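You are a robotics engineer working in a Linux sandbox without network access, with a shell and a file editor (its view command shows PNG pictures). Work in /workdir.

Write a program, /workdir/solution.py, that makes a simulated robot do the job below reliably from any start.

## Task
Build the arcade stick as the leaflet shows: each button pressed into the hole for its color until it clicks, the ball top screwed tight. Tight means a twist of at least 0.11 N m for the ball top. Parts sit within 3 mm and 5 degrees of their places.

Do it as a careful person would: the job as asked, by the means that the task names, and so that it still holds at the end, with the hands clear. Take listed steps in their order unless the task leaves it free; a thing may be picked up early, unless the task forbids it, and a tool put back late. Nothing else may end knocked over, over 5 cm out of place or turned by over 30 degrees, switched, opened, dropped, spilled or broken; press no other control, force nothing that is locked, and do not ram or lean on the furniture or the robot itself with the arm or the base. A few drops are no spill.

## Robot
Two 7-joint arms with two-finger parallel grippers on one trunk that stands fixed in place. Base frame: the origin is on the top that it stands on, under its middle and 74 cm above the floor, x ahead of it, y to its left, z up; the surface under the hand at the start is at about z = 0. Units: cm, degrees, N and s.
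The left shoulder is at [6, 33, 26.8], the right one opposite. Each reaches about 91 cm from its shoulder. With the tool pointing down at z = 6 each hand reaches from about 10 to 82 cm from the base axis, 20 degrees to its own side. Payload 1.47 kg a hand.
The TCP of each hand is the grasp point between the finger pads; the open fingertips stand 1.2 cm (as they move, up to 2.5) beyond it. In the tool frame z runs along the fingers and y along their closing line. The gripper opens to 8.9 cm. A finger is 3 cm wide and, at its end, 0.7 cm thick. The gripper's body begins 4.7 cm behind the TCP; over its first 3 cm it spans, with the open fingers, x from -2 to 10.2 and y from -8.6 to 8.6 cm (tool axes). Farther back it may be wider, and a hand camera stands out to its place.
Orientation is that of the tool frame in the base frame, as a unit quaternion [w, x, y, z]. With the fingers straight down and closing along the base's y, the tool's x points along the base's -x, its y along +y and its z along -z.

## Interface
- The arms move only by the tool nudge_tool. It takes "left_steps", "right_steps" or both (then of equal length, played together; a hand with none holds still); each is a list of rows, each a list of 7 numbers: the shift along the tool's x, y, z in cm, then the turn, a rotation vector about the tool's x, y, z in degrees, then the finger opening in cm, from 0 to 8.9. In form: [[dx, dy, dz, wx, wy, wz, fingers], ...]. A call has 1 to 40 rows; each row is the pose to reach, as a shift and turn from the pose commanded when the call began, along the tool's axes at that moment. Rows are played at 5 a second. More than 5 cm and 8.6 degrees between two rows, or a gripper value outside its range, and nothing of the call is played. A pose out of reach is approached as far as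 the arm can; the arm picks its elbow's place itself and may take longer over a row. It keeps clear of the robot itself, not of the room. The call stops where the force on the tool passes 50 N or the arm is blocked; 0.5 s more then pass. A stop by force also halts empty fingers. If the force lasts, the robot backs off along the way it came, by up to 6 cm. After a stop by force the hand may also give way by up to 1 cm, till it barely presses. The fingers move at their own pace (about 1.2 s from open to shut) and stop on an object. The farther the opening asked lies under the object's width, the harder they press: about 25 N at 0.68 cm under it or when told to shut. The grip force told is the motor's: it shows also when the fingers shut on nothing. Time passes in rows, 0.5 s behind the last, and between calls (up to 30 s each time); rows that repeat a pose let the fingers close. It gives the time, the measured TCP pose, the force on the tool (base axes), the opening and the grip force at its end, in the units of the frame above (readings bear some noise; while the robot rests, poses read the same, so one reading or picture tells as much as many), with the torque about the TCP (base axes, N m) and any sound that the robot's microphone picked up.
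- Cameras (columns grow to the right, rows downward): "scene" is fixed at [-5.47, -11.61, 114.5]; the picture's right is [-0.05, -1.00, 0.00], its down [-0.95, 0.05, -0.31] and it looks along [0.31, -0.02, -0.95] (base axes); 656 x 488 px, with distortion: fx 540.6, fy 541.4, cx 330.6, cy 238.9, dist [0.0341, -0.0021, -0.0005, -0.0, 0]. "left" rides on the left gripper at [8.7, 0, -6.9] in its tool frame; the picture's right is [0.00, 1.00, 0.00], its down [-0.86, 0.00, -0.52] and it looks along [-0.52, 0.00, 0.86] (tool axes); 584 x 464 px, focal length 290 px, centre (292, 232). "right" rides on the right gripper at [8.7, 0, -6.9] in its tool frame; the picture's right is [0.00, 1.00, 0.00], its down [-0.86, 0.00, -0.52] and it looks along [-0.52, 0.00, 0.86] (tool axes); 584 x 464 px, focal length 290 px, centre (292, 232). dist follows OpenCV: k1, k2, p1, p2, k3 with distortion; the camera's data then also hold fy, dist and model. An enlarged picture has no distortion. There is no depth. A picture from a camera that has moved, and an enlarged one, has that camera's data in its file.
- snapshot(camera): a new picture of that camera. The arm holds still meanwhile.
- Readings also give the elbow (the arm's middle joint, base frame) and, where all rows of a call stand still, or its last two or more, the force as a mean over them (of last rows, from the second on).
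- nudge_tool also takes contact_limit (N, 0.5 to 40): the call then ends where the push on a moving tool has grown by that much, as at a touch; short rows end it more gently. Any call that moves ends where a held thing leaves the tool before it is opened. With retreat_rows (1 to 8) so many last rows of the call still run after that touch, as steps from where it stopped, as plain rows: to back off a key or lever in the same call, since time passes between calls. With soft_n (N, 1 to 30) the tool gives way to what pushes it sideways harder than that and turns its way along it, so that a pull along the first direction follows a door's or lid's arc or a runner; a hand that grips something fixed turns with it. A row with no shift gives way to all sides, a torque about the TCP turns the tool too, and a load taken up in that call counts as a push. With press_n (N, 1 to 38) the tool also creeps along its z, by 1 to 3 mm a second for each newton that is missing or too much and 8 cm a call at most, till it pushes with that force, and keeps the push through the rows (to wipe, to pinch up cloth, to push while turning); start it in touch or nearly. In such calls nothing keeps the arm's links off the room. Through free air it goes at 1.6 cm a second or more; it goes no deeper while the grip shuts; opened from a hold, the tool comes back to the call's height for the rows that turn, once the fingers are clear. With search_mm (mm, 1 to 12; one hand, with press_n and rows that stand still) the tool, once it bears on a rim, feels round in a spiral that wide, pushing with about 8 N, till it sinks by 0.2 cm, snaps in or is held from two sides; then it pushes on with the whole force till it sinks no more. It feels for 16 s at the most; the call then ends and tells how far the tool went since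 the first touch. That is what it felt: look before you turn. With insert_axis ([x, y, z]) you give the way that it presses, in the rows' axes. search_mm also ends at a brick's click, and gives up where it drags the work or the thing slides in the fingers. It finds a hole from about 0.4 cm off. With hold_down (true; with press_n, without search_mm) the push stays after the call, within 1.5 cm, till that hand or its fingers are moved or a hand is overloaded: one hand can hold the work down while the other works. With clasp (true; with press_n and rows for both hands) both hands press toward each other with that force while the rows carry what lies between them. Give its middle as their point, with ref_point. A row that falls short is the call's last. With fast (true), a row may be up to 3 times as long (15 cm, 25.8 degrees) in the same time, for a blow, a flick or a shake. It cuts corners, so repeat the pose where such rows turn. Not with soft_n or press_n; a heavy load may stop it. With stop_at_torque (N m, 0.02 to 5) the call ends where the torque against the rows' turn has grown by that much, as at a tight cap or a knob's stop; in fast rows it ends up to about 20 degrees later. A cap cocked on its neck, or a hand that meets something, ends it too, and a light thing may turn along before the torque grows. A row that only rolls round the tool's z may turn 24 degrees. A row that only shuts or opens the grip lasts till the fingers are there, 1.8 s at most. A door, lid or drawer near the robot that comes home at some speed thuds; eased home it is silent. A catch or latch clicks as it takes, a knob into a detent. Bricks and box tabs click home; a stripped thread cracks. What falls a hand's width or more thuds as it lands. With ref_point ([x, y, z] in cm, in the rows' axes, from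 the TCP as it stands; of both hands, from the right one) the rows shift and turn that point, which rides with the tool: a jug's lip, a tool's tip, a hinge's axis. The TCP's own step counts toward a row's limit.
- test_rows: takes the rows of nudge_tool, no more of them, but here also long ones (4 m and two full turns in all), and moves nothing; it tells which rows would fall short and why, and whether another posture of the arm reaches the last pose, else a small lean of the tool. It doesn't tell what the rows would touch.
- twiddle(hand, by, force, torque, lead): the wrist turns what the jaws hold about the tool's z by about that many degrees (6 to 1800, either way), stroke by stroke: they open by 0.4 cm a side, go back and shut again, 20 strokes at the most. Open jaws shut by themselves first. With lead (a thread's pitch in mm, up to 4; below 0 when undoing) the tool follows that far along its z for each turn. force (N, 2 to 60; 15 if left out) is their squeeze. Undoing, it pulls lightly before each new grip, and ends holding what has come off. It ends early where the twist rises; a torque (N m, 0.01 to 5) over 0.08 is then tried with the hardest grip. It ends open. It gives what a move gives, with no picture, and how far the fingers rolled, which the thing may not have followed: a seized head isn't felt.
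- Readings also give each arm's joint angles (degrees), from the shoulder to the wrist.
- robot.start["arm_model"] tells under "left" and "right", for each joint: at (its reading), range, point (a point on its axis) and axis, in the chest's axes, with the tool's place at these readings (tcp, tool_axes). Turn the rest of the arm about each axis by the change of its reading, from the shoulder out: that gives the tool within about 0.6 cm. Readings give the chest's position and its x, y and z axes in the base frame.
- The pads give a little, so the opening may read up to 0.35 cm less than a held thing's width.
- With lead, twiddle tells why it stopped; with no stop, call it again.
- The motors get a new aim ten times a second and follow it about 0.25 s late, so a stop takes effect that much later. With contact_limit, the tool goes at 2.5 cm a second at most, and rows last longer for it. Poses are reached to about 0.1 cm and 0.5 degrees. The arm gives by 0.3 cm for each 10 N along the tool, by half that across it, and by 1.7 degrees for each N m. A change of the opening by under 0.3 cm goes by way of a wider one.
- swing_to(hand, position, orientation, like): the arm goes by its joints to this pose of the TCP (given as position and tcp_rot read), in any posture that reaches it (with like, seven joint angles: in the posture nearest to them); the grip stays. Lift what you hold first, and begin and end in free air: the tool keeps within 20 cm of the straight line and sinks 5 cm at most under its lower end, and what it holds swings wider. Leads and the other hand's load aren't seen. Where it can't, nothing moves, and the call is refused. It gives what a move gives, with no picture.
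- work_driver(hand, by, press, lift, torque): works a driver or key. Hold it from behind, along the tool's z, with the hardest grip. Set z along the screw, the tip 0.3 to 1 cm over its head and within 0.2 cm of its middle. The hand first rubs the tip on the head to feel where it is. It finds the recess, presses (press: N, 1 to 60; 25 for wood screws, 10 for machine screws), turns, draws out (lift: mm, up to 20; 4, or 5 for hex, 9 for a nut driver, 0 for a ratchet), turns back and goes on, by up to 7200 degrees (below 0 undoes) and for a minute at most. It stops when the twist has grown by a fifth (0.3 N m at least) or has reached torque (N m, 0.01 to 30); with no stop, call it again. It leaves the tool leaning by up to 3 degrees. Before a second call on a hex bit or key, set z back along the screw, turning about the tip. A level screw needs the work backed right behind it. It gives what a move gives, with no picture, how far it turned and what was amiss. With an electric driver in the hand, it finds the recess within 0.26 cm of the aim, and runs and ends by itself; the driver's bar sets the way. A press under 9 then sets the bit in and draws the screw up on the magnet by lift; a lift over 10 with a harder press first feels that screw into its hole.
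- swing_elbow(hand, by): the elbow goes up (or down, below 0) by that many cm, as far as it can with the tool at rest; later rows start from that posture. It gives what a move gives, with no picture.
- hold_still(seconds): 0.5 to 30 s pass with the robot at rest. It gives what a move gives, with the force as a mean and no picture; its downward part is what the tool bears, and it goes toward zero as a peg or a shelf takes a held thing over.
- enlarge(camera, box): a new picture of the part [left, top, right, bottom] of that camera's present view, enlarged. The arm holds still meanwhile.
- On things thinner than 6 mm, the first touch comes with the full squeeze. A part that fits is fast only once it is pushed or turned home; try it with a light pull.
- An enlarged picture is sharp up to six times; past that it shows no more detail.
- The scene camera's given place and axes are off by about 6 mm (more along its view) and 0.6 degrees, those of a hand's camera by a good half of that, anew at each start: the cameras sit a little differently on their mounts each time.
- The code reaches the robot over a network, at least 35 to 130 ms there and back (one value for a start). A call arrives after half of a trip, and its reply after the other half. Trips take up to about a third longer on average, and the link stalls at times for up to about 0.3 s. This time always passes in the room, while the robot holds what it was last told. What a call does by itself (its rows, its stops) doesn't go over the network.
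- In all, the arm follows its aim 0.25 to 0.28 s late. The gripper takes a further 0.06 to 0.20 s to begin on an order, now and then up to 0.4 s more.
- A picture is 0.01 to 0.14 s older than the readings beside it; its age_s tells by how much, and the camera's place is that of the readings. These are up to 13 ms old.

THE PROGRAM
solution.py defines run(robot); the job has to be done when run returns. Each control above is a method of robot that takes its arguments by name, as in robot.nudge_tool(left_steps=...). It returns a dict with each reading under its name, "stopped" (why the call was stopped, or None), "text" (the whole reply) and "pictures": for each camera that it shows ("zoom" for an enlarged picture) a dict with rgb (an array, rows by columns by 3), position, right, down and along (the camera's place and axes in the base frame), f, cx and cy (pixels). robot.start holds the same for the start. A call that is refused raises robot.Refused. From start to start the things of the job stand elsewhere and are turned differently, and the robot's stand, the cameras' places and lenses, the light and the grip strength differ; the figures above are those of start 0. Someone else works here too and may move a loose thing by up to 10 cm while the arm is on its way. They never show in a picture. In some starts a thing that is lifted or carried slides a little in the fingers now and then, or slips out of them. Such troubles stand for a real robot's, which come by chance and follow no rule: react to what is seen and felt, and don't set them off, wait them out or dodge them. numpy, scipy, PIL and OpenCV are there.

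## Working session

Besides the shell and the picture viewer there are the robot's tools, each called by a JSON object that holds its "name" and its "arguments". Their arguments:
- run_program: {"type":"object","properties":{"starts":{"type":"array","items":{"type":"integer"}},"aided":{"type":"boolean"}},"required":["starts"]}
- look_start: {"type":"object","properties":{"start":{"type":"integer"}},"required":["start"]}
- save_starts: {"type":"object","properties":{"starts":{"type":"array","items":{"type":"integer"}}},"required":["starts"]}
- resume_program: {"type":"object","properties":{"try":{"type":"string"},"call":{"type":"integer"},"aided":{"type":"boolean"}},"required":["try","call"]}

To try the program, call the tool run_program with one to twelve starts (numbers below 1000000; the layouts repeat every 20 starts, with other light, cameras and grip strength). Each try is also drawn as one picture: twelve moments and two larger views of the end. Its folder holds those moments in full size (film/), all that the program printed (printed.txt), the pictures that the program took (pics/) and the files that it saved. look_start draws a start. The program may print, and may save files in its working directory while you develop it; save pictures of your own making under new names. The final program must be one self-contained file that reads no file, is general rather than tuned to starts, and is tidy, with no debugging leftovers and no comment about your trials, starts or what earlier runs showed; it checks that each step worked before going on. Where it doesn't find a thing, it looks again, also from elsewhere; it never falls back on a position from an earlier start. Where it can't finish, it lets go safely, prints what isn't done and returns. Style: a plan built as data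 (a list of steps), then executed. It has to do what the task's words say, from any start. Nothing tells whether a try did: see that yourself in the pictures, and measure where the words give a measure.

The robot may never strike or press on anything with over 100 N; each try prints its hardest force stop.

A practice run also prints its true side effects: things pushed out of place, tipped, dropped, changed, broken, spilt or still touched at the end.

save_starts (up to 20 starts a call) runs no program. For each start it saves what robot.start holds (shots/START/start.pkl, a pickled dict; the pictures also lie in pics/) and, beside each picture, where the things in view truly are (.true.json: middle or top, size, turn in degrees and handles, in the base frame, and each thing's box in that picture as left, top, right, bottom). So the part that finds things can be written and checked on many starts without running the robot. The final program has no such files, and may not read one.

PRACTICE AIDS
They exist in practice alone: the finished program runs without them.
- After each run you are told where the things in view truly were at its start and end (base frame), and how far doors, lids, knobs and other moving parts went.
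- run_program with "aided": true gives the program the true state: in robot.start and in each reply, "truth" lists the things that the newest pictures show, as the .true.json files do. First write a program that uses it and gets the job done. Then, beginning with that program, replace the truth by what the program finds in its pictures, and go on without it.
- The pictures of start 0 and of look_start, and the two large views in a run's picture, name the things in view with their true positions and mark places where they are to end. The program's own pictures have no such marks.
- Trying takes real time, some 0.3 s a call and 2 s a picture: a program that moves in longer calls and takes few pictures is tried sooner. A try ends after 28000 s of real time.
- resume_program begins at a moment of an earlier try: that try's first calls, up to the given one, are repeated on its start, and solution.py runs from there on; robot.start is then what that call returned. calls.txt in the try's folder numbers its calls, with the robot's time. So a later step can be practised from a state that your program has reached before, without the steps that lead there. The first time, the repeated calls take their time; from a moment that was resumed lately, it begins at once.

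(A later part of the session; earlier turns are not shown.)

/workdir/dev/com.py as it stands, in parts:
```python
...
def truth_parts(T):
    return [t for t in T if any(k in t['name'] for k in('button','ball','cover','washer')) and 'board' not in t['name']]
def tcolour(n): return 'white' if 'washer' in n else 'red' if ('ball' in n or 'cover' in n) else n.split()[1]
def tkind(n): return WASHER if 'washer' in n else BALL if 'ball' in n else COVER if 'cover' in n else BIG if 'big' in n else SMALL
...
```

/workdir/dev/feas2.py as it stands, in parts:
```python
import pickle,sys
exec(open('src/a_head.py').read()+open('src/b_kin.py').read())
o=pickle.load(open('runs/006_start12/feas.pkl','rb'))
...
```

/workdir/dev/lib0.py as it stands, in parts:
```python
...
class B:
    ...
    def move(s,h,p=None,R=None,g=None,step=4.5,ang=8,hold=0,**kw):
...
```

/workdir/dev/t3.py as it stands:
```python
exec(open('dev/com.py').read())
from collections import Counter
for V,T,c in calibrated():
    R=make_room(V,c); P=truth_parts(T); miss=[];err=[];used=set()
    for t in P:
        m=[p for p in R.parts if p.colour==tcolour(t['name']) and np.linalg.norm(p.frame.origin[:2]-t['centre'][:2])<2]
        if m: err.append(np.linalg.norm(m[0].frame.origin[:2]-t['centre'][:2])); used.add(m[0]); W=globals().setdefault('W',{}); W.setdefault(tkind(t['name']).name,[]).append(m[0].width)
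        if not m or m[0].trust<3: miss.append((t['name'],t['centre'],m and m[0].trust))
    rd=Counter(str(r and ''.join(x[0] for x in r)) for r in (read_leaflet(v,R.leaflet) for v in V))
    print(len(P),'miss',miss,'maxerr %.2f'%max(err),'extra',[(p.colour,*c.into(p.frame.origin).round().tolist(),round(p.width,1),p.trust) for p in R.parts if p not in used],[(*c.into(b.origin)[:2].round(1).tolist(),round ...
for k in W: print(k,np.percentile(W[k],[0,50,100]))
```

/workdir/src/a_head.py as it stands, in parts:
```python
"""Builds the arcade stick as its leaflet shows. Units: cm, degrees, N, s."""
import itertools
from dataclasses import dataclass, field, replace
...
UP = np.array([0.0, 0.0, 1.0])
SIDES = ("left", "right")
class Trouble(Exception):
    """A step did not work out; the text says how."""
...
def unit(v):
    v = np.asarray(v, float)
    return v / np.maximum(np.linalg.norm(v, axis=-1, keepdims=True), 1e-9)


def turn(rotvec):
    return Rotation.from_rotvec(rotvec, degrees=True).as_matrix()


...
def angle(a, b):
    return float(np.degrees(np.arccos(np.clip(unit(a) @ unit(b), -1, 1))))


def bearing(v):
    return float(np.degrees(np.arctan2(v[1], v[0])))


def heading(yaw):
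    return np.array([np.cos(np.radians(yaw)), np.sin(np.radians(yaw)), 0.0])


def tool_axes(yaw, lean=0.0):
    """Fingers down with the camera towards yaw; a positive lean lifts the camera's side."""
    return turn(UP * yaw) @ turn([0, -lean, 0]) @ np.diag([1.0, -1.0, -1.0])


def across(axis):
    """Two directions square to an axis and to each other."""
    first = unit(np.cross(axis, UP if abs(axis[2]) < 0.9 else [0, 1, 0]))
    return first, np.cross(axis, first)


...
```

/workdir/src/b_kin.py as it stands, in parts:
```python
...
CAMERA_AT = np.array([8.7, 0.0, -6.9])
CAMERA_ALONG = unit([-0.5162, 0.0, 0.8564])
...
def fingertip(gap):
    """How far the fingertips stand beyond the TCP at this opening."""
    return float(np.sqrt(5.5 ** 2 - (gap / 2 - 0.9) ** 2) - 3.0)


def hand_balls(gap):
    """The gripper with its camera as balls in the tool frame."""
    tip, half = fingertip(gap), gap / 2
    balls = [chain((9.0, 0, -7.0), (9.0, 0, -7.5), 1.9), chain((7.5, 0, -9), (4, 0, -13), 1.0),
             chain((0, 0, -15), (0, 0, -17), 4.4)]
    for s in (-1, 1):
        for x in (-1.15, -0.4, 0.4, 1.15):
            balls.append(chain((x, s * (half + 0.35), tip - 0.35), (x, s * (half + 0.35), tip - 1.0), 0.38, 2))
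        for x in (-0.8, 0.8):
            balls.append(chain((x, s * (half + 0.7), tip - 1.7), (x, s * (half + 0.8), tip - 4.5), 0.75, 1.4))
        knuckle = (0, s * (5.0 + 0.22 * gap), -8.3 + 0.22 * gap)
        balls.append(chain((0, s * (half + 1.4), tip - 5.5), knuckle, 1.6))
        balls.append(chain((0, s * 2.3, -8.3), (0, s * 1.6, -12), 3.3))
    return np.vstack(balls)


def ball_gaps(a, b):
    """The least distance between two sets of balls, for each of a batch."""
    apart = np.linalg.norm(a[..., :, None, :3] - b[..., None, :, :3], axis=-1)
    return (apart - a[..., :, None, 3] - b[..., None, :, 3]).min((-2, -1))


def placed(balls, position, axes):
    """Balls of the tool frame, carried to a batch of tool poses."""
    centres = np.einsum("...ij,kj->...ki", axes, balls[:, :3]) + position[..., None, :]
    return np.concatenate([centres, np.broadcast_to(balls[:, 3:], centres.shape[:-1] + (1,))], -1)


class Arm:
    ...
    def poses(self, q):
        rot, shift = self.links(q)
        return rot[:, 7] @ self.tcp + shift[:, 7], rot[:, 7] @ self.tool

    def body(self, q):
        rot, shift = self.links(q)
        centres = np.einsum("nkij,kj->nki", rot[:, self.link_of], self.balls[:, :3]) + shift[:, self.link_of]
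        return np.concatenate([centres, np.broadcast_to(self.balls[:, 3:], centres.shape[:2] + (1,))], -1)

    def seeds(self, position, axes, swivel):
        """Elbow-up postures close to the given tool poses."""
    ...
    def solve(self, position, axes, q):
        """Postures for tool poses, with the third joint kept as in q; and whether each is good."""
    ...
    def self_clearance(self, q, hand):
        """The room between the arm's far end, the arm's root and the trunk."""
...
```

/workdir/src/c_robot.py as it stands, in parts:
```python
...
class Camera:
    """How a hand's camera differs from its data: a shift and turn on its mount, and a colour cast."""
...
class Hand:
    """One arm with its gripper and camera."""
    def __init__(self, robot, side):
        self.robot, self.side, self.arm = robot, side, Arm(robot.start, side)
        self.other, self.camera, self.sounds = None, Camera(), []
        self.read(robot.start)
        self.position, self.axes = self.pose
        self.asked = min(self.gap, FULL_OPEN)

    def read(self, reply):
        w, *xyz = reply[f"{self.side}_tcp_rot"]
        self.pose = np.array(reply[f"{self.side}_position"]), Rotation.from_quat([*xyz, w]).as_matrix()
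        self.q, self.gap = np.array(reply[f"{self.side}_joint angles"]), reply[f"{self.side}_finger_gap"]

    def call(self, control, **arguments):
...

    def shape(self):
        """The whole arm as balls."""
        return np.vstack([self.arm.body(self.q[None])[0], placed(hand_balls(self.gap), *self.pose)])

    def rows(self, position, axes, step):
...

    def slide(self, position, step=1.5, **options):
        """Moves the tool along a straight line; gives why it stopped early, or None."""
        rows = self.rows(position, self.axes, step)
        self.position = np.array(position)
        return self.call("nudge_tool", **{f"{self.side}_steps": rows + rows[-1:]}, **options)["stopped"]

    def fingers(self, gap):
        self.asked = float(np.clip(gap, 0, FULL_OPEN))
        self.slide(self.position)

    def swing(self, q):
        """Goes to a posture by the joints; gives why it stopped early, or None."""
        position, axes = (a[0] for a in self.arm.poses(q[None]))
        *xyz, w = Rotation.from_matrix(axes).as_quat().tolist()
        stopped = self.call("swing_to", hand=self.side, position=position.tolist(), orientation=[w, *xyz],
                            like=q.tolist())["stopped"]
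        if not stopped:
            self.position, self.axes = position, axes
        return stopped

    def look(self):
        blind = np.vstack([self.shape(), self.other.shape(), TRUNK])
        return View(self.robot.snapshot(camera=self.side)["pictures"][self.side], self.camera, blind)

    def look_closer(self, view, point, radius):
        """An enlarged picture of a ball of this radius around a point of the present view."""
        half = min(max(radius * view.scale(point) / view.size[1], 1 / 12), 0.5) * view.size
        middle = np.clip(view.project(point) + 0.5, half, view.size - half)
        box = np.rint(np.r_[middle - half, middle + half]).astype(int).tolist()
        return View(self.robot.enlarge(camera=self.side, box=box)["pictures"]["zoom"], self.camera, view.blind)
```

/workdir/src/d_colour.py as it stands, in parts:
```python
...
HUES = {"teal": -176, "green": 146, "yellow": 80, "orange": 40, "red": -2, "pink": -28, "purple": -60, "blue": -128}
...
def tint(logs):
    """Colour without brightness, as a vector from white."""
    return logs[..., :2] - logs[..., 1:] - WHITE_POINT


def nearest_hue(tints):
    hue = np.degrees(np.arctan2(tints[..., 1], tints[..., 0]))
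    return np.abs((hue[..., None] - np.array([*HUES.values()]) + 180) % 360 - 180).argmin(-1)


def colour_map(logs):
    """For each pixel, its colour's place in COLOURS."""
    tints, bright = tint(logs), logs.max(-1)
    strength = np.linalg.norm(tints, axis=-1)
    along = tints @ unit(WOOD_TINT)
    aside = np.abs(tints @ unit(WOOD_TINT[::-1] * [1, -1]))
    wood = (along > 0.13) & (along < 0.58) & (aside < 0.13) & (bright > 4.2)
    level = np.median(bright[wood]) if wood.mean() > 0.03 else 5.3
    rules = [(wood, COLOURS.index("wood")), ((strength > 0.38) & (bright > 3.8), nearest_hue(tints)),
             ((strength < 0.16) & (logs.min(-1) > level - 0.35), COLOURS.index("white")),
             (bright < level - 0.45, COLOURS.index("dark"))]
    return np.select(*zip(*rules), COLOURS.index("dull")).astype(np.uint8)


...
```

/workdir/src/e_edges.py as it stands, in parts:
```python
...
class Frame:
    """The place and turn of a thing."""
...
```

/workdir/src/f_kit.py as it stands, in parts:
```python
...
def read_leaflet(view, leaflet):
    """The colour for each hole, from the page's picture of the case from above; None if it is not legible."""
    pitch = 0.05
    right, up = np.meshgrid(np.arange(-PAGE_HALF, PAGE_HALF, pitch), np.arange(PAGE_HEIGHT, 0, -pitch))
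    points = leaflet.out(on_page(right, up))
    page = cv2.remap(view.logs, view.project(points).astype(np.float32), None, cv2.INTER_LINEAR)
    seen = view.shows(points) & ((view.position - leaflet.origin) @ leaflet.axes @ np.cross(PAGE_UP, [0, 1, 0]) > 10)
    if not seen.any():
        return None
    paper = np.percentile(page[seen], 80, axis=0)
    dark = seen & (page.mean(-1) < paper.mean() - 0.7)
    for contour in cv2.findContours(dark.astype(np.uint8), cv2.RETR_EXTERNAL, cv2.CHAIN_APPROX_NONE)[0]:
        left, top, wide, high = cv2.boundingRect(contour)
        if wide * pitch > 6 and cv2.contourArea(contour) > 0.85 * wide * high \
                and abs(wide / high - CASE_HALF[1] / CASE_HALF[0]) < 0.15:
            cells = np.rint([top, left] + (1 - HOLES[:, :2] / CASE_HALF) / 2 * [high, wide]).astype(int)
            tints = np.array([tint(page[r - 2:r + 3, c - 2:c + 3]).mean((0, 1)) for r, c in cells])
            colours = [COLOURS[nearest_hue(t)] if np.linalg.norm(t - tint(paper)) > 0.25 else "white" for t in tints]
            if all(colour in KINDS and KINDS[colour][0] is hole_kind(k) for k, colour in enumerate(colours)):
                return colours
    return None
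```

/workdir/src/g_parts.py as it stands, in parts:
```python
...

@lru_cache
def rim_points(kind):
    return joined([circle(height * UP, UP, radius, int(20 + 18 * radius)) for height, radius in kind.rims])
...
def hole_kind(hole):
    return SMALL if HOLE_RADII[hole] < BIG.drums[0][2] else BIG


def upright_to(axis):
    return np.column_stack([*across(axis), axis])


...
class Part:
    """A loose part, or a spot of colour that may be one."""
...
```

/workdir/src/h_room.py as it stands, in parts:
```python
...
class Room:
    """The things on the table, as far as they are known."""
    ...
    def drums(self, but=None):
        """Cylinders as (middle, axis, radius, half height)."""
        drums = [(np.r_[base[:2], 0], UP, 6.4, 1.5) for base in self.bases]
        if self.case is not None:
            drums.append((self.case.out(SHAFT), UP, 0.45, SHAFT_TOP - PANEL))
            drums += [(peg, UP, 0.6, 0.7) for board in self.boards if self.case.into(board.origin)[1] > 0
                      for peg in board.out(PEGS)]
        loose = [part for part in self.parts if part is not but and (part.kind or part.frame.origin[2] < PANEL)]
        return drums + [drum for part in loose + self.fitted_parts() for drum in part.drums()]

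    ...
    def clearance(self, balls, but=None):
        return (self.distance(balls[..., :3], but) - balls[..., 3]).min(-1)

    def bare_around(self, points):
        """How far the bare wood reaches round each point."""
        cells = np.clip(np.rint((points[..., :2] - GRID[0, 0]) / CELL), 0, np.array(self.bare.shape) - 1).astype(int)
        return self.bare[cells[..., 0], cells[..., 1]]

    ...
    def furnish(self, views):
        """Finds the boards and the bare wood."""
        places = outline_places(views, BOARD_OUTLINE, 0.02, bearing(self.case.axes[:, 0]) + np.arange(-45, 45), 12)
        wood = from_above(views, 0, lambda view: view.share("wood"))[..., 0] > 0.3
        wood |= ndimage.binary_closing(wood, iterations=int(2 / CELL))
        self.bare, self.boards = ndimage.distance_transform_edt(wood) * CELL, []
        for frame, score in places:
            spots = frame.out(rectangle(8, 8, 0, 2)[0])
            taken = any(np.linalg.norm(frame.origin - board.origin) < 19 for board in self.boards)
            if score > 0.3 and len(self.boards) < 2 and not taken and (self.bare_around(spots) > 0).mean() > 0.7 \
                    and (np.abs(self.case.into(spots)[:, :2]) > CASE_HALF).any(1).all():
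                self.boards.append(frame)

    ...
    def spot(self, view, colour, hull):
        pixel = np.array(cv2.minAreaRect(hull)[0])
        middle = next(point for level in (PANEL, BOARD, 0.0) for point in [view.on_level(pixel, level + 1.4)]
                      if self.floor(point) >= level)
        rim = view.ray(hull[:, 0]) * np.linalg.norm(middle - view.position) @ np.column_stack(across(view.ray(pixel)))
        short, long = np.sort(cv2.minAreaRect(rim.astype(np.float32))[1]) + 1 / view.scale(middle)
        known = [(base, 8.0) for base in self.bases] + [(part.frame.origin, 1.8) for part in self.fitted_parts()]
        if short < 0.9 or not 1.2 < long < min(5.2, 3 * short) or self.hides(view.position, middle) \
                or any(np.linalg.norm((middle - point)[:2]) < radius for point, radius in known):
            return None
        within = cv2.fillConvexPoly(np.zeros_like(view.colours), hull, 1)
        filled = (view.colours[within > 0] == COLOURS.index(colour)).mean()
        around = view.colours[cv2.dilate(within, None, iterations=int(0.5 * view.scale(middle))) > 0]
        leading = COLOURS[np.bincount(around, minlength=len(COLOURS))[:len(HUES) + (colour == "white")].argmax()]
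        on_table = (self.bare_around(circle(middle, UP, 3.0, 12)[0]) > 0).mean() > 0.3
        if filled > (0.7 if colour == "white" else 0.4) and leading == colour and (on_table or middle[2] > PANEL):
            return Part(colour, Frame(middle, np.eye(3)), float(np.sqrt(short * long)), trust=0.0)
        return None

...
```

```bash
cd /workdir; python3 - <<'E'
s=open('src/d_colour.py').read()
s=s.replace('''def nearest_hue(tints):
    hue = np.degrees(np.arctan2(tints[..., 1], tints[..., 0]))
    return np.abs((hue[..., None] - np.array([*HUES.values()]) + 180) % 360 - 180).argmin(-1)
''','''def hue_gaps(tints, names):
    hue = np.degrees(np.arctan2(tints[..., 1], tints[..., 0]))
    return np.abs((hue[..., None] - np.array([HUES[name] for name in names]) + 180) % 360 - 180)


def colour_of(shade, kind):
    """Which of the colours that this kind of part comes in the tint is, or None."""
    names = [name for name in HUES if kind in KINDS.get(name, ())]
    if np.linalg.norm(shade) < 0.27 or not names:
        return "white" if kind in KINDS["white"] and np.linalg.norm(shade) < 0.33 else None
    gaps = hue_gaps(shade, names)
    return names[gaps.argmin()] if gaps.min() < 35 else None
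''').replace("nearest_hue(tints))","hue_gaps(tints, HUES).argmin(-1))")
open('src/d_colour.py','w').write(s)
s=open('src/f_kit.py').read()
a=s.index("            tints = np.array([tint(page"); b=s.index("                return colours")
s=s[:a]+'''            colours = [colour_of(tint(page[r - 2:r + 3, c - 2:c + 3]).mean((0, 1)), hole_kind(hole))
                       for hole, (r, c) in enumerate(cells)]
            if all(colours):
'''+s[b:]
open('src/f_kit.py','w').write(s)
s=open('src/h_room.py').read()
s=s.replace("ndimage.distance_transform_edt(wood) * CELL","ndimage.distance_transform_edt(np.pad(wood[1:-1, 1:-1], 1)) * CELL")
open('src/h_room.py','w').write(s)
s=open('src/c_robot.py').read()
s=s.replace("self.other, self.camera, self.sounds = None, Camera(), []","self.other, self.load, self.camera, self.sounds = None, None, Camera(), []")
s=s.replace('''    def shape(self):
        """The whole arm as balls."""
        return np.vstack([self.arm.body(self.q[None])[0], placed(hand_balls(self.gap), *self.pose)])
''','''    def shape(self, q=None):
        """The whole arm as balls."""
        q = (self.q if q is None else q)[None]
        return np.vstack([self.arm.body(q)[0], placed(hand_balls(self.gap), *self.arm.poses(q))[0]])
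''')
s=s.replace('''    def slide(self, position''','''    def can_slide(self, position):
        rows = self.rows(position, self.axes, 1.5)
        return "fall short" not in self.robot.test_rows(**{f"{self.side}_steps": rows})["text"]

    def slide(self, position''')
s=s.replace('''    def swing(self, q):
        """Goes to a posture by the joints; gives why it stopped early, or None."""
        position, axes = (a[0] for a in self.arm.poses(q[None]))
        *xyz, w = Rotation.from_matrix(axes).as_quat().tolist()
        stopped = self.call("swing_to", hand=self.side, position=position.tolist(), orientation=[w, *xyz],
                            like=q.tolist())["stopped"]
        if not stopped:
            self.position, self.axes = position, axes
        return stopped
''','''    def swing(self, q):
        """Goes to a posture by the joints; tells whether the robot found a way."""
        position, axes = (a[0] for a in self.arm.poses(q[None]))
        *xyz, w = Rotation.from_matrix(axes).as_quat().tolist()
        try:
            stopped = self.call("swing_to", hand=self.side, position=position.tolist(), orientation=[w, *xyz],
                                like=q.tolist())["stopped"]
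        except self.robot.Refused:
            return False
        if stopped:
            raise Trouble(f"the {self.side} arm was stopped: {stopped}")
        self.position, self.axes = position, axes
        return True

    def settle(self, position, axes):
        """A small, exact move."""
        q, good = self.arm.solve(position[None], axes[None], self.q[None])
        if not (good[0] and self.swing(q[0])):
            self.slide(position, axes=axes)
''')
s=s.replace('''    def slide(self, position, step=1.5, **options):''','''    def slide(self, position, step=1.5, axes=None, **options):''')
s=s.replace('''        rows = self.rows(position, self.axes, step)
        self.position = np.array(position)
''','''        axes = self.axes if axes is None else axes
        rows = self.rows(position, axes, step)
        self.position, self.axes = np.array(position), axes
''')
open('src/c_robot.py','w').write(s)
s=open('src/b_kin.py').read()
s=s.replace("def hand_balls(gap):","@lru_cache\ndef hand_balls(gap):")
open('src/b_kin.py','w').write(s)
E
cat > src/i_plan.py <<'E'


# ---------------------------------------------------------------- choosing poses and ways

LEAST_SELF_CLEARANCE = 2.5
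YAWS = range(0, 360, 15)


@dataclass
class Option:
    """A pose for a hand, entered in a straight line from `back` behind it."""
    cost: float
    position: np.ndarray
    axes: np.ndarray
    gap: float
    back: np.ndarray = field(default_factory=lambda: np.zeros(3))
    hand: Hand = None
    q: np.ndarray = None


def padded_hand(gap):
    """The gripper with a margin that grows from the fingertips backwards."""
    balls = hand_balls(round(gap, 1)).copy()
    balls[:, 3] += np.interp(fingertip(gap) - balls[:, 2], (1, 7), (0.08, 0.5))
    return balls


def lean_to_stand(axes, axis):
    """The lean of the tool at which a part with this axis would stand upright."""
    x, _, z = axis @ axes
    return np.degrees(np.arctan2(x, -z))


def look_options(point, gap, slant=35, side=None, distances=(19, 26)):
    """Poses whose camera sees the point, best from this slant off the vertical and from this side."""
    options, aim = [], turn([0, 12, 0]) @ CAMERA_ALONG
    for yaw, lean, distance in itertools.product(YAWS, range(-45, 31, 15), distances):
        axes = tool_axes(yaw, lean)
        cost = abs(angle(axes @ aim, -UP) - slant) / 15 + abs(distance - distances[0]) / 7
        cost += 0 if side is None else angle(heading(yaw), heading(side)) / 15
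        options.append(Option(cost, point - axes @ (CAMERA_AT + distance * aim), axes, gap))
    return options


def grasp_options(part):
    """Ways to grip a part square to its axis; those that need no second grip come first."""
    kind, options = part.kind, []
    ends = (1, -1) if kind.reversible else (1,)
    for end, roll, pitch in itertools.product(ends, YAWS, range(-180, 180, 10)):
        axis = end * part.frame.axes[:, 2]
        y = turn(axis * roll) @ across(axis)[0]
        z = turn(y * pitch) @ -axis
        if z[2] > -0.45 or abs(y[2]) > 0.5:
            continue
        axes = np.column_stack([np.cross(y, z), y, z])
        lean = lean_to_stand(axes, axis)
        cost = (pitch != 0) * 4 + abs(lean) / 60 + max(0, lean - 60, -25 - lean) / 5 + angle(z, -UP) / 30 + 3 * abs(y[2])
        contact = part.frame.origin + kind.grip * axis
        for (rank, bite), aside, play in itertools.product(enumerate(kind.bites), (0, -0.6, 0.6, -1.1, 1.1), (1.5, 0.8)):
            position = contact + axes @ [aside, 0, bite - fingertip(kind.width)]
            options.append(Option(cost + 0.7 * rank + 2 * abs(aside) + 1.5 - play, position, axes, kind.width + play,
                                  4.5 * unit(UP - y * y[2] - z)))
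    return options


def righted(axes, axis, but=0.0):
    """Tool axes turned the shortest way to where a held part's axis is within `but` degrees of upright."""
    tilt = angle(axes @ axis, UP)
    about = unit(np.cross(axes @ axis, UP)) if tilt < 175 else -axes[:, 1]
    return turn(about * max(tilt - but, 0)) @ axes


def lowest(kind, axis):
    """How far a part with this axis reaches below its middle."""
    flat = np.hypot(*axis[:2])
    if not kind.drums:
        return kind.width / 2 if axis[2] < 0.89 else kind.foot * axis[2] + 0.81 * flat
    return max(radius * flat - min(low * axis[2], high * axis[2]) for low, high, radius in kind.drums)


def place_options(load, feet, tilts, gap, rise):
    """Ways to bring a held part's lowest point to one of the feet (cost, point), with one of the tilts (cost, degrees)."""
    options = []
    for end, (tilt_cost, tilt) in itertools.product((1, -1) if load.kind.reversible else (1,), tilts):
        axis = end * load.frame.axes[:, 2]
        level = righted(tool_axes(0), axis, tilt)
        for yaw, (foot_cost, foot) in itertools.product(YAWS if level[2, 2] < -0.05 else (), feet):
            axes = turn(UP * yaw) @ level
            position = foot + UP * lowest(load.kind, level @ axis) - axes @ load.frame.origin
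            options.append(Option(tilt_cost + foot_cost + angle(level[:, 2], -UP) / 30, position, axes, gap, UP * rise))
    return options


class Planner:
    """Finds postures and ways that keep both arms clear of the room and of each other."""

    def __init__(self, robot):
        self.hands = [Hand(robot, side) for side in SIDES]
        self.hands[0].other, self.hands[1].other = self.hands[::-1]
        self.room = Room([hand.arm.shoulder for hand in self.hands] + [np.zeros(3)])
        self.rest = {hand: self.posture(hand, [16, 64, 36], 75) for hand in self.hands}

    @staticmethod
    def posture(hand, position, yaw, lean=0.0):
        """The posture for a pose that is given for the left arm and mirrored for the right."""
        position = np.array([position]) * [1, -hand.arm.mirror, 1]
        axes = tool_axes(-hand.arm.mirror * yaw, lean)[None]
        return hand.arm.solve(position, axes, hand.arm.seeds(position, axes, 0))[0][0]

    def clearances(self, hand, q, tool, other, but=None):
        """For each posture, the room left to the things on the table and to the robot itself."""
        links = hand.arm.body(q)[:, hand.arm.link_of >= 2]
        balls = np.concatenate([placed(tool, *hand.arm.poses(q)), links + [0, 0, 0, 1.0]], 1)
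        to_other = ball_gaps(balls[:, balls[0, :, 3] > 0.7], other[other[:, 3] > 1.0]) + 1.5
        return self.room.clearance(balls, but), np.minimum(hand.arm.self_clearance(q, tool), to_other)

    def sort_out(self, hand, options, but):
        """Those options of one opening that the hand can take, each with its posture and full cost."""
        tool = padded_hand(options[0].gap)
        position, axes, back = (np.array([getattr(o, name) for o in options]) for name in ("position", "axes", "back"))
        room = np.min([self.room.clearance(placed(tool, position + share * back, axes), but) for share in (0, 0.4, 1)], 0)
        keep = np.tile(np.flatnonzero(room > 0), 3)
        if not len(keep):
            return []
        swivel, arm, other = np.repeat([0, -25, 25], len(keep) // 3), hand.arm, hand.other.shape(self.rest[hand.other])
        position, axes, back, room = position[keep], axes[keep], back[keep], room[keep]
        end, good = arm.solve(position, axes, arm.seeds(position, axes, swivel))
        start, good_too = arm.solve(position + back, axes, end)
        links, own = np.minimum(*(self.clearances(hand, q, tool + [0, 0, 0, -0.05], other, but) for q in (start, end)))
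        balls = placed(tool, position, axes)
        cloth = ((self.room.bare_around(balls) == 0) & (balls[..., 2] - balls[..., 3] < 4)).mean(1)
        cost = (2 * np.maximum(0.7 - room, 0) + 1.5 * np.maximum(5.5 - own, 0) + np.abs(swivel) / 25 + 10 * cloth
                + np.maximum(np.abs(end[:, 6]) - 120, 0) / 25 + np.maximum(55 - end[:, 3], 0) / 10
                + np.maximum(np.abs(end[:, 4]) - 90, 0) / 30 + np.abs(start - hand.q).max(1) / 120)
        good &= good_too & (links > 0) & (own > LEAST_SELF_CLEARANCE) & (np.abs(start - end).max(1) < 30)
        return [replace(options[keep[k]], cost=options[keep[k]].cost + cost[k], hand=hand, q=start[k])
                for k in np.flatnonzero(good)]

    def choices(self, options, hands, but=None):
        """The options that a hand can take, the cheapest first; `hands` maps each hand to its extra cost."""
        options, ready = sorted(options, key=lambda option: option.cost), []
        for first in range(0, len(options), 240):
            batch = options[first:first + 240]
            for hand, gap in itertools.product(hands, {option.gap for option in batch}):
                found = self.sort_out(hand, [option for option in batch if option.gap == gap], but)
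                ready += [replace(option, cost=option.cost + hands[hand]) for option in found]
            ready.sort(key=lambda option: option.cost)
            while ready and (first + 240 >= len(options) or ready[0].cost < batch[-1].cost + 2):
                yield ready.pop(0)

    def carried(self, hand):
        tool = padded_hand(hand.gap)
        if hand.load is None:
            return tool
        return np.vstack([tool, np.r_[hand.load.frame.origin, max(hand.load.kind.foot, 1.0)]])

    def is_free(self, hand, a, b):
        """Whether the joints can go straight from one posture to another."""
        q = np.linspace(a, b, int(np.abs(b - a).max() / 3) + 4)
        room, own = self.clearances(hand, q, self.carried(hand), hand.other.shape())
        position = hand.arm.poses(q)[0]
        gone = np.r_[0, np.linalg.norm(np.diff(position, axis=0), axis=1).cumsum()]
        wanted = np.minimum(np.minimum(room[0] + 0.15 * gone, room[-1] + 0.15 * (gone[-1] - gone)) - 0.3, 2.0)
        off_line = np.linalg.norm(position - np.linspace(position[0], position[-1], len(q)), axis=1).max()
        return (room >= wanted).all() and own.min() > min(own[0] - 0.3, own[-1] - 0.3, 3.5) \
            and off_line < 17 and position[:, 2].min() > position[[0, -1], 2].min() - 3

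    def above(self, hand, q):
        """Postures with the tool drawn back and up from where it is in q."""
        position, axes = (a[0] for a in hand.arm.poses(q[None]))
        outward = heading(bearing(position - hand.arm.shoulder))
        places = np.array([position + up * UP - back * axes[:, 2] + out * outward for up, back, out in
                           ((0, 6, 0), (12, 0, 0), (5, 5, 8), (24, 0, 0), (20, 0, 10), (14, 0, -8))])
        found, good = hand.arm.solve(places, np.tile(axes, (len(places), 1, 1)), np.tile(q, (len(places), 1)))
        return list(found[good & (np.abs(found - q).max(1) < 90)])

    def way(self, hand, goal):
        """The postures by which the hand can get to a goal, or None."""
        high = [self.posture(hand, place, yaw) for place, yaw in (([36, 36, 38], 0), ([32, 8, 38], -45), ([24, 56, 38], 50))]
        nodes = [hand.q, goal, *self.above(hand, hand.q), *self.above(hand, goal), *high]
        seconds = 1 + np.abs(np.array(nodes)[:, None] - nodes).max(-1) / 50
        queue, done = [(seconds[0, 1], 0.0, [0])], set()
        while queue:
            _, spent, path = heapq.heappop(queue)
            last = path[-1]
            if last in done or (len(path) > 1 and not self.is_free(hand, nodes[path[-2]], nodes[last])):
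                continue
            if last == 1:
                return [nodes[k] for k in path[1:]]
            done.add(last)
            for k in set(range(len(nodes))) - done:
                heapq.heappush(queue, (spent + seconds[last, k] + seconds[k, 1] * (k != 1), spent + seconds[last, k], path + [k]))
        return None

    def travel(self, hand, goal):
        if np.abs(hand.q - goal).max() < 1:
            return True
        way = self.way(hand, goal)
        return way is not None and all(hand.swing(q) for q in way)

    def park(self, hand):
        if np.linalg.norm(hand.position - hand.arm.poses(self.rest[hand][None])[0][0]) > 2:
            if not self.travel(hand, self.rest[hand]):
                hand.slide(hand.position + 4 * (UP - hand.axes[:, 2]), contact_limit=10)
                if not self.travel(hand, self.rest[hand]):
                    raise Trouble(f"the {hand.side} arm finds no way to its resting place")

    def take(self, choices, patience=10):
        """Goes to the start of the first choice that the robot can carry out."""
        for option in itertools.islice(choices, patience):
            hand = option.hand
            self.park(hand.other)
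            if hand.load is None and abs(hand.asked - option.gap) > 0.05:
                hand.fingers(option.gap)
            if self.travel(hand, option.q) and (not option.back.any() or hand.can_slide(option.position)):
                return option
        raise Trouble("no pose for this is in reach")
E
sed -i 's/^import itertools/import heapq\nimport itertools/' src/a_head.py
sed -i 's/drums = \[(np.r_\[base\[:2\], 0\], UP, 6.4, 1.5) for base in self.bases\]/drums = [(np.r_[base[:2], 0], UP, 6.3, 1.5) for base in self.bases]/' src/h_room.py
cat >> dev/com.py <<'E'
class FakeRobot:
    def __init__(s,n=0): s.start=pickle.load(open(f'shots/{n}/start.pkl','rb'))
def truth_frame(t):
    k=tkind(t['name']); c=np.array(t['centre'],float); ti=t['tilt']
    ax=UP if ti==0 else np.cos(np.radians(ti))*UP+np.sin(np.radians(ti))*heading(t['yaw']+90)
    if k is BALL: c=c-.1*ax
    return Frame(c,upright_to(ax))
E
cat > dev/t4.py <<'E'
exec(open('dev/com.py').read())
L=pickle.load(open('dev/layouts.pkl','rb'))
P=Planner(FakeRobot())
for h in P.hands: h.q=P.rest[h]
for n in map(int,sys.argv[1:]):
    T=L[n]; c=[t for t in T if 'case' in t['name']][0]['centre']; R=P.room
    R.case=Frame(np.r_[c[:2],0],np.eye(3)); R.leaflet=Frame(np.array([c[0]+17.5,c[1],0]),np.eye(3)); R.boards=[Frame(R.case.out([0,s,0]),np.eye(3)) for s in(28,-28)]; R.bare+=9
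    R.parts=[Part(tcolour(t['name']),truth_frame(t),3,tkind(t['name'])) for t in truth_parts(T)]
    for p in R.parts:
        t0=time.time(); o=next(P.choices(grasp_options(p),{h:0 for h in P.hands},p),None); t1=time.time()
        if o is None: print(n,p.kind.name,p.frame.origin,'NONE',round(t1-t0,1)); continue
        w=P.way(o.hand,o.q)
        if o.cost>3 or w is None or len(w)>2:
            q,_=o.hand.arm.solve(o.position[None],o.axes[None],o.q[None])
            print(n,p.kind.name,p.frame.origin,round(angle(p.frame.axes[:,2],UP)),o.hand.side,'c%.1f'%o.cost,'lean',round(lean_to_stand(o.axes,UP)),'stand',round(lean_to_stand(o.axes,p.frame.axes[:,2])),'x%.1f'%((p.frame.out(UP*p.kind.grip)-o.position)@o.axes[:,0]),'own%.1f'%P.clearances(o.hand,q,padded_hand(o.gap),o.hand.other.shape())[1][0],o.q.round(),w and len(w),'%.1f %.1f'%(t1-t0,time.time()-t1))
E
python3 dev/t3.py | cut -c1-30,60-200 | head -4; python3 dev/t4.py 0 1 3 5 11 12 16 18 19
```

```text
15 miss [] maxerr 0.34 extra [2.3, 1.0), ('white', 7.0, 11.0, 7.0, 3.1, 1.0)] [(-0.0, 27.8, 0), (-0.1, -28.0, 0)] {'wrgwtoypypto': 4, 'None': 4}
15 miss [] maxerr 0.43 extra [2.5, 2.0)] [(-0.1, 27.9, 0), (-0.0, -27.9, 0)] {'wrgwtoypypto': 4, 'None': 4}
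15 miss [] maxerr 0.43 extra [, 1.0), ('white', -34.0, -34.0, 1.0, 2.9, 1.0), ('white', -0.0, 62.0, 1.0, 1.3, 1.0)] [(0.1, 27.8, 0), (-0.1, -28.0, 0)] {'wrgwtoypypto': 3, 
15 miss [('big teal button', [r 0.56 extra [('orange', 44.0, 25.0, 1.0, 3.4, 1.0), ('yellow', 6.0, -22.0, 2.0, 2.0, 1.0), ('red', 9.0, 14.0, 7.0, 1.3, 1.0), ('white', -37.
0 big button [  7.1 -44.9   1.4] 0 right c6.9 lean -30 stand -30 x0.0 own6.3 [-87. -24.   0. 167.   1.  67.   2.] 1 8.1 0.0
0 small button [38.6  2.3  1.3] 83 right c16.4 lean 33 stand -50 x-1.1 own19.7 [  33.   27.    0.  108.   31.   66. -138.] 3 0.7 0.3
0 small button [19.  29.8  1.4] 0 left c5.7 lean -20 stand -20 x-0.0 own5.9 [  8. -37.   0. 173.   3.  63.   7.] 1 4.1 0.0
1 shaft cover [38.3 12.7  0.7] 90 left c10.9 lean -30 stand 60 x1.1 own18.2 [ 25.  20.   0. 117.  12.  71.  17.] 1 0.5 0.0
1 ball top [12.4  1.5  1.6] 0 left c10.3 lean -20 stand -20 x0.0 own3.5 [ 67.  -5.   0. 151.  26.  45.  46.] 2 12.8 0.2
1 big button [  8.8 -24.6   1.4] 0 left c8.8 lean -30 stand -30 x-0.0 own4.9 [ 90.  20.   0. 127.  61.   8. 106.] 2 5.9 0.3
1 big button [ 36.2 -54.4   1.8] 24 right c4.6 lean 24 stand 0 x-0.6 own11.7 [-16. -14. -25. 164. -63.  13.  67.] 1 0.8 0.0
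1 big button [ 38.  -45.9   1.8] 23 right c3.6 lean 23 stand 0 x0.0 own7.0 [-46. -19.  25. 167.  63.  21. -79.] 1 0.7 0.0
1 big button [  8.4 -44.7   1.4] 0 right c6.9 lean -30 stand -30 x-0.0 own6.4 [-77. -24.   0. 167.  -1.  67.  -1.] 1 8.1 0.0
1 big button [ 27.8 -56.1   1.6] 83 right c6.6 lean -23 stand 60 x-0.0 own14.4 [-57.   4.   0. 140.  16.  57.  25.] 1 0.6 0.0
1 small button [12.8 -6.3  1.4] 0 right c6.1 lean 0 stand 0 x0.0 own2.8 [ 76. -23.   0. 167.  -0.  37. 106.] 2 2.0 0.2
3 shaft cover [16.7 15.   1.3] 0 right c3.2 lean 0 stand 0 x0.0 own5.6 [ 77.  16.   0. 123.  -0.  41.  77.] 2 0.6 0.1
3 big button [ 23.9 -37.6   2.3] 0 right c4.9 lean -10 stand -10 x0.0 own6.0 [-20. -40.   0. 174.   5.  55.  22.] 1 4.4 0.0
3 big button [15.4  3.1  1.4] 0 left c3.6 lean 0 stand 0 x0.0 own3.8 [ 73. -15.   0. 159.  -0.  35.  88.] 2 1.6 0.1
3 small button [16.3 28.6  1.4] 0 left c7.4 lean -30 stand -30 x0.0 own5.4 [ 27. -26.   0. 168.  -2.  68.  -2.] 1 8.2 0.0
3 small button [20.8 43.8  1.4] 0 left c4.9 lean -10 stand -10 x0.0 own6.1 [-35. -37.   0. 173.  -1.  53.  -4.] 1 4.1 0.0
3 small button [19.  15.3  1.3] 83 left c11.9 lean -13 stand 70 x0.0 own4.4 [ 67. -34.   0. 175. -19.  43. -63.] 2 0.6 0.1
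5 ball top [18.9 20.7  1.6] 0 right c6.5 lean -10 stand -10 x-0.0 own6.2 [ 73.  27.   0. 108.  14.  47.  78.] 3 2.5 0.3
5 big button [ 26.5 -41.1   1.6] 83 right c8.7 lean -33 stand 50 x-0.0 own6.9 [ 36. -37. -25. 177. -57.  61. -40.] 1 0.5 0.0
5 big button [ 10.8 -24.6   1.4] 0 left c7.8 lean -30 stand -30 x-0.0 own5.9 [ 83.  21.   0. 123.  58.  21.  90.] 2 7.0 0.2
5 small button [13.9 27.6  1.4] 0 right c7.9 lean -30 stand -30 x0.0 own5.5 [ 73.  33.   0. 101.  42.  47.  73.] 2 7.0 0.2
11 shaft cover [23.3 34.6  1.3] 0 left c5.9 lean -20 stand -20 x0.0 own6.7 [-22. -31.   0. 171.  15.  57.  28.] 1 4.9 0.0
11 big button [ 17.7 -40.9   1.4] 0 right c5.4 lean -20 stand -20 x-0.0 own6.4 [-33. -34.   0. 172.  -1.  62.  -2.] 1 3.6 0.0
11 big button [ 10.3 -41.6   1.4] 0 right c8.8 lean -30 stand -30 x-0.0 own4.2 [-61. -30.   0. 171.  -1.  69.  -1.] 1 7.5 0.0
11 small button [15.1 -0.3  1.4] 0 right c4.7 lean 0 stand 0 x0.0 own3.1 [ 74.  -9.   0. 155.  -0.  35.  74.] 2 2.5 0.1
11 small button [15.8  5.5  1.4] 0 left c1.7 lean 0 stand 0 x0.0 own5.1 [ 70. -19.   0. 164.  -0.  36. 100.] 3 1.3 0.3
11 small button [11.7 25.9  1.4] 0 right c8.5 lean -30 stand -30 x0.0 own5.0 [ 78.  25.   0. 115.  50.  33.  81.] 2 5.6 0.2
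12 shaft cover [19.9 21.3  0.7] 90 left c12.8 lean -20 stand 70 x1.1 own7.4 [ 28. -27.   0. 169.  12.  56.  22.] 1 1.0 0.0
12 ball top [16.9 33.1  1.6] 0 left c8.0 lean -30 stand -30 x-0.0 own5.6 [ -0. -26.   0. 169.  -0.  66.  -0.] 1 7.6 0.0
12 small button [14.5 22.3  1.4] 0 left c6.1 lean -20 stand -20 x0.0 own5.9 [ 60. -37.   0. 173.  -6.  63. -11.] 2 3.8 0.0
12 small button [23.3 45.2  1.4] 0 left c3.7 lean 0 stand 0 x-1.1 own6.2 [-18. -41. -25. 176. -23.  45.  39.] 1 2.4 0.0
16 ball top [52.28 47.67  1.64] 55 left c6.5 lean -15 stand 40 x0.0 own15.8 [-20.  10.   0. 136.  24.  24. 118.] 1 0.4 0.0
16 small button [14.8 38.2  1.4] 0 left c8.5 lean -30 stand -30 x-0.0 own4.8 [-30. -29.   0. 170.  -0.  68.  -0.] 1 6.8 0.0
16 small button [17.4 21.9  1.4] 0 right c6.6 lean 20 stand 20 x0.0 own7.0 [  70.   33.    0.   97.   22.   59. -123.] 2 2.0 0.2
16 small button [15.8 50.3  1.4] 0 left c4.9 lean -10 stand -10 x0.0 own6.9 [-60. -32.   0. 171.  -0.  51.  -0.] 1 3.6 0.0
18 big button [9.6 3.4 1.4] 0 left c11.6 lean -20 stand -20 x-0.6 own2.6 [ 74. -24.   0. 171.  39.  29.  85.] 2 21.2 0.1
18 big button [ 13.2 -15.3   1.4] 0 left c4.1 lean 0 stand 0 x0.0 own4.4 [ 82.  16.   0. 123.   0.  41.  67.] 2 2.4 0.1
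18 small button [15.7 16.3  1.4] 0 right c4.7 lean 0 stand 0 x0.0 own4.0 [ 79.  18.   0. 120.  -0.  42.  64.] 2 2.5 0.0
18 small button [15.9 36.3  1.4] 0 left c8.9 lean -30 stand -30 x-0.0 own4.9 [-17. -28.   0. 170.  -1.  68.  -1.] 1 9.0 0.0
18 small button [44.7 44.7  1.3] 83 left c10.6 lean -23 stand 60 x1.1 own13.1 [-22.  -2.   0. 152.  49.  24.  83.] 1 0.2 0.0
19 shaft cover [17.5 40.6  1.3] 0 left c5.9 lean -20 stand -20 x-0.0 own6.2 [-32. -34.   0. 173.  -1.  62.  -2.] 1 5.3 0.0
19 big button [ 17.3 -26.2   1.4] 0 right c5.8 lean -20 stand -20 x0.0 own5.8 [ 25. -37.   0. 174.   4.  63.   8.] 1 3.6 0.0
19 small button [16.9 24.9  1.3] 83 left c7.7 lean -23 stand 60 x0.0 own6.4 [ 19. -31.   0. 172.  10.  61.  17.] 1 0.4 0.0
19 small button [18.5 34.6  1.4] 0 left c7.4 lean -20 stand -20 x-0.0 own6.0 [ 10. -42. -25. 174. -15.  67.  17.] 1 5.0 0.0
```

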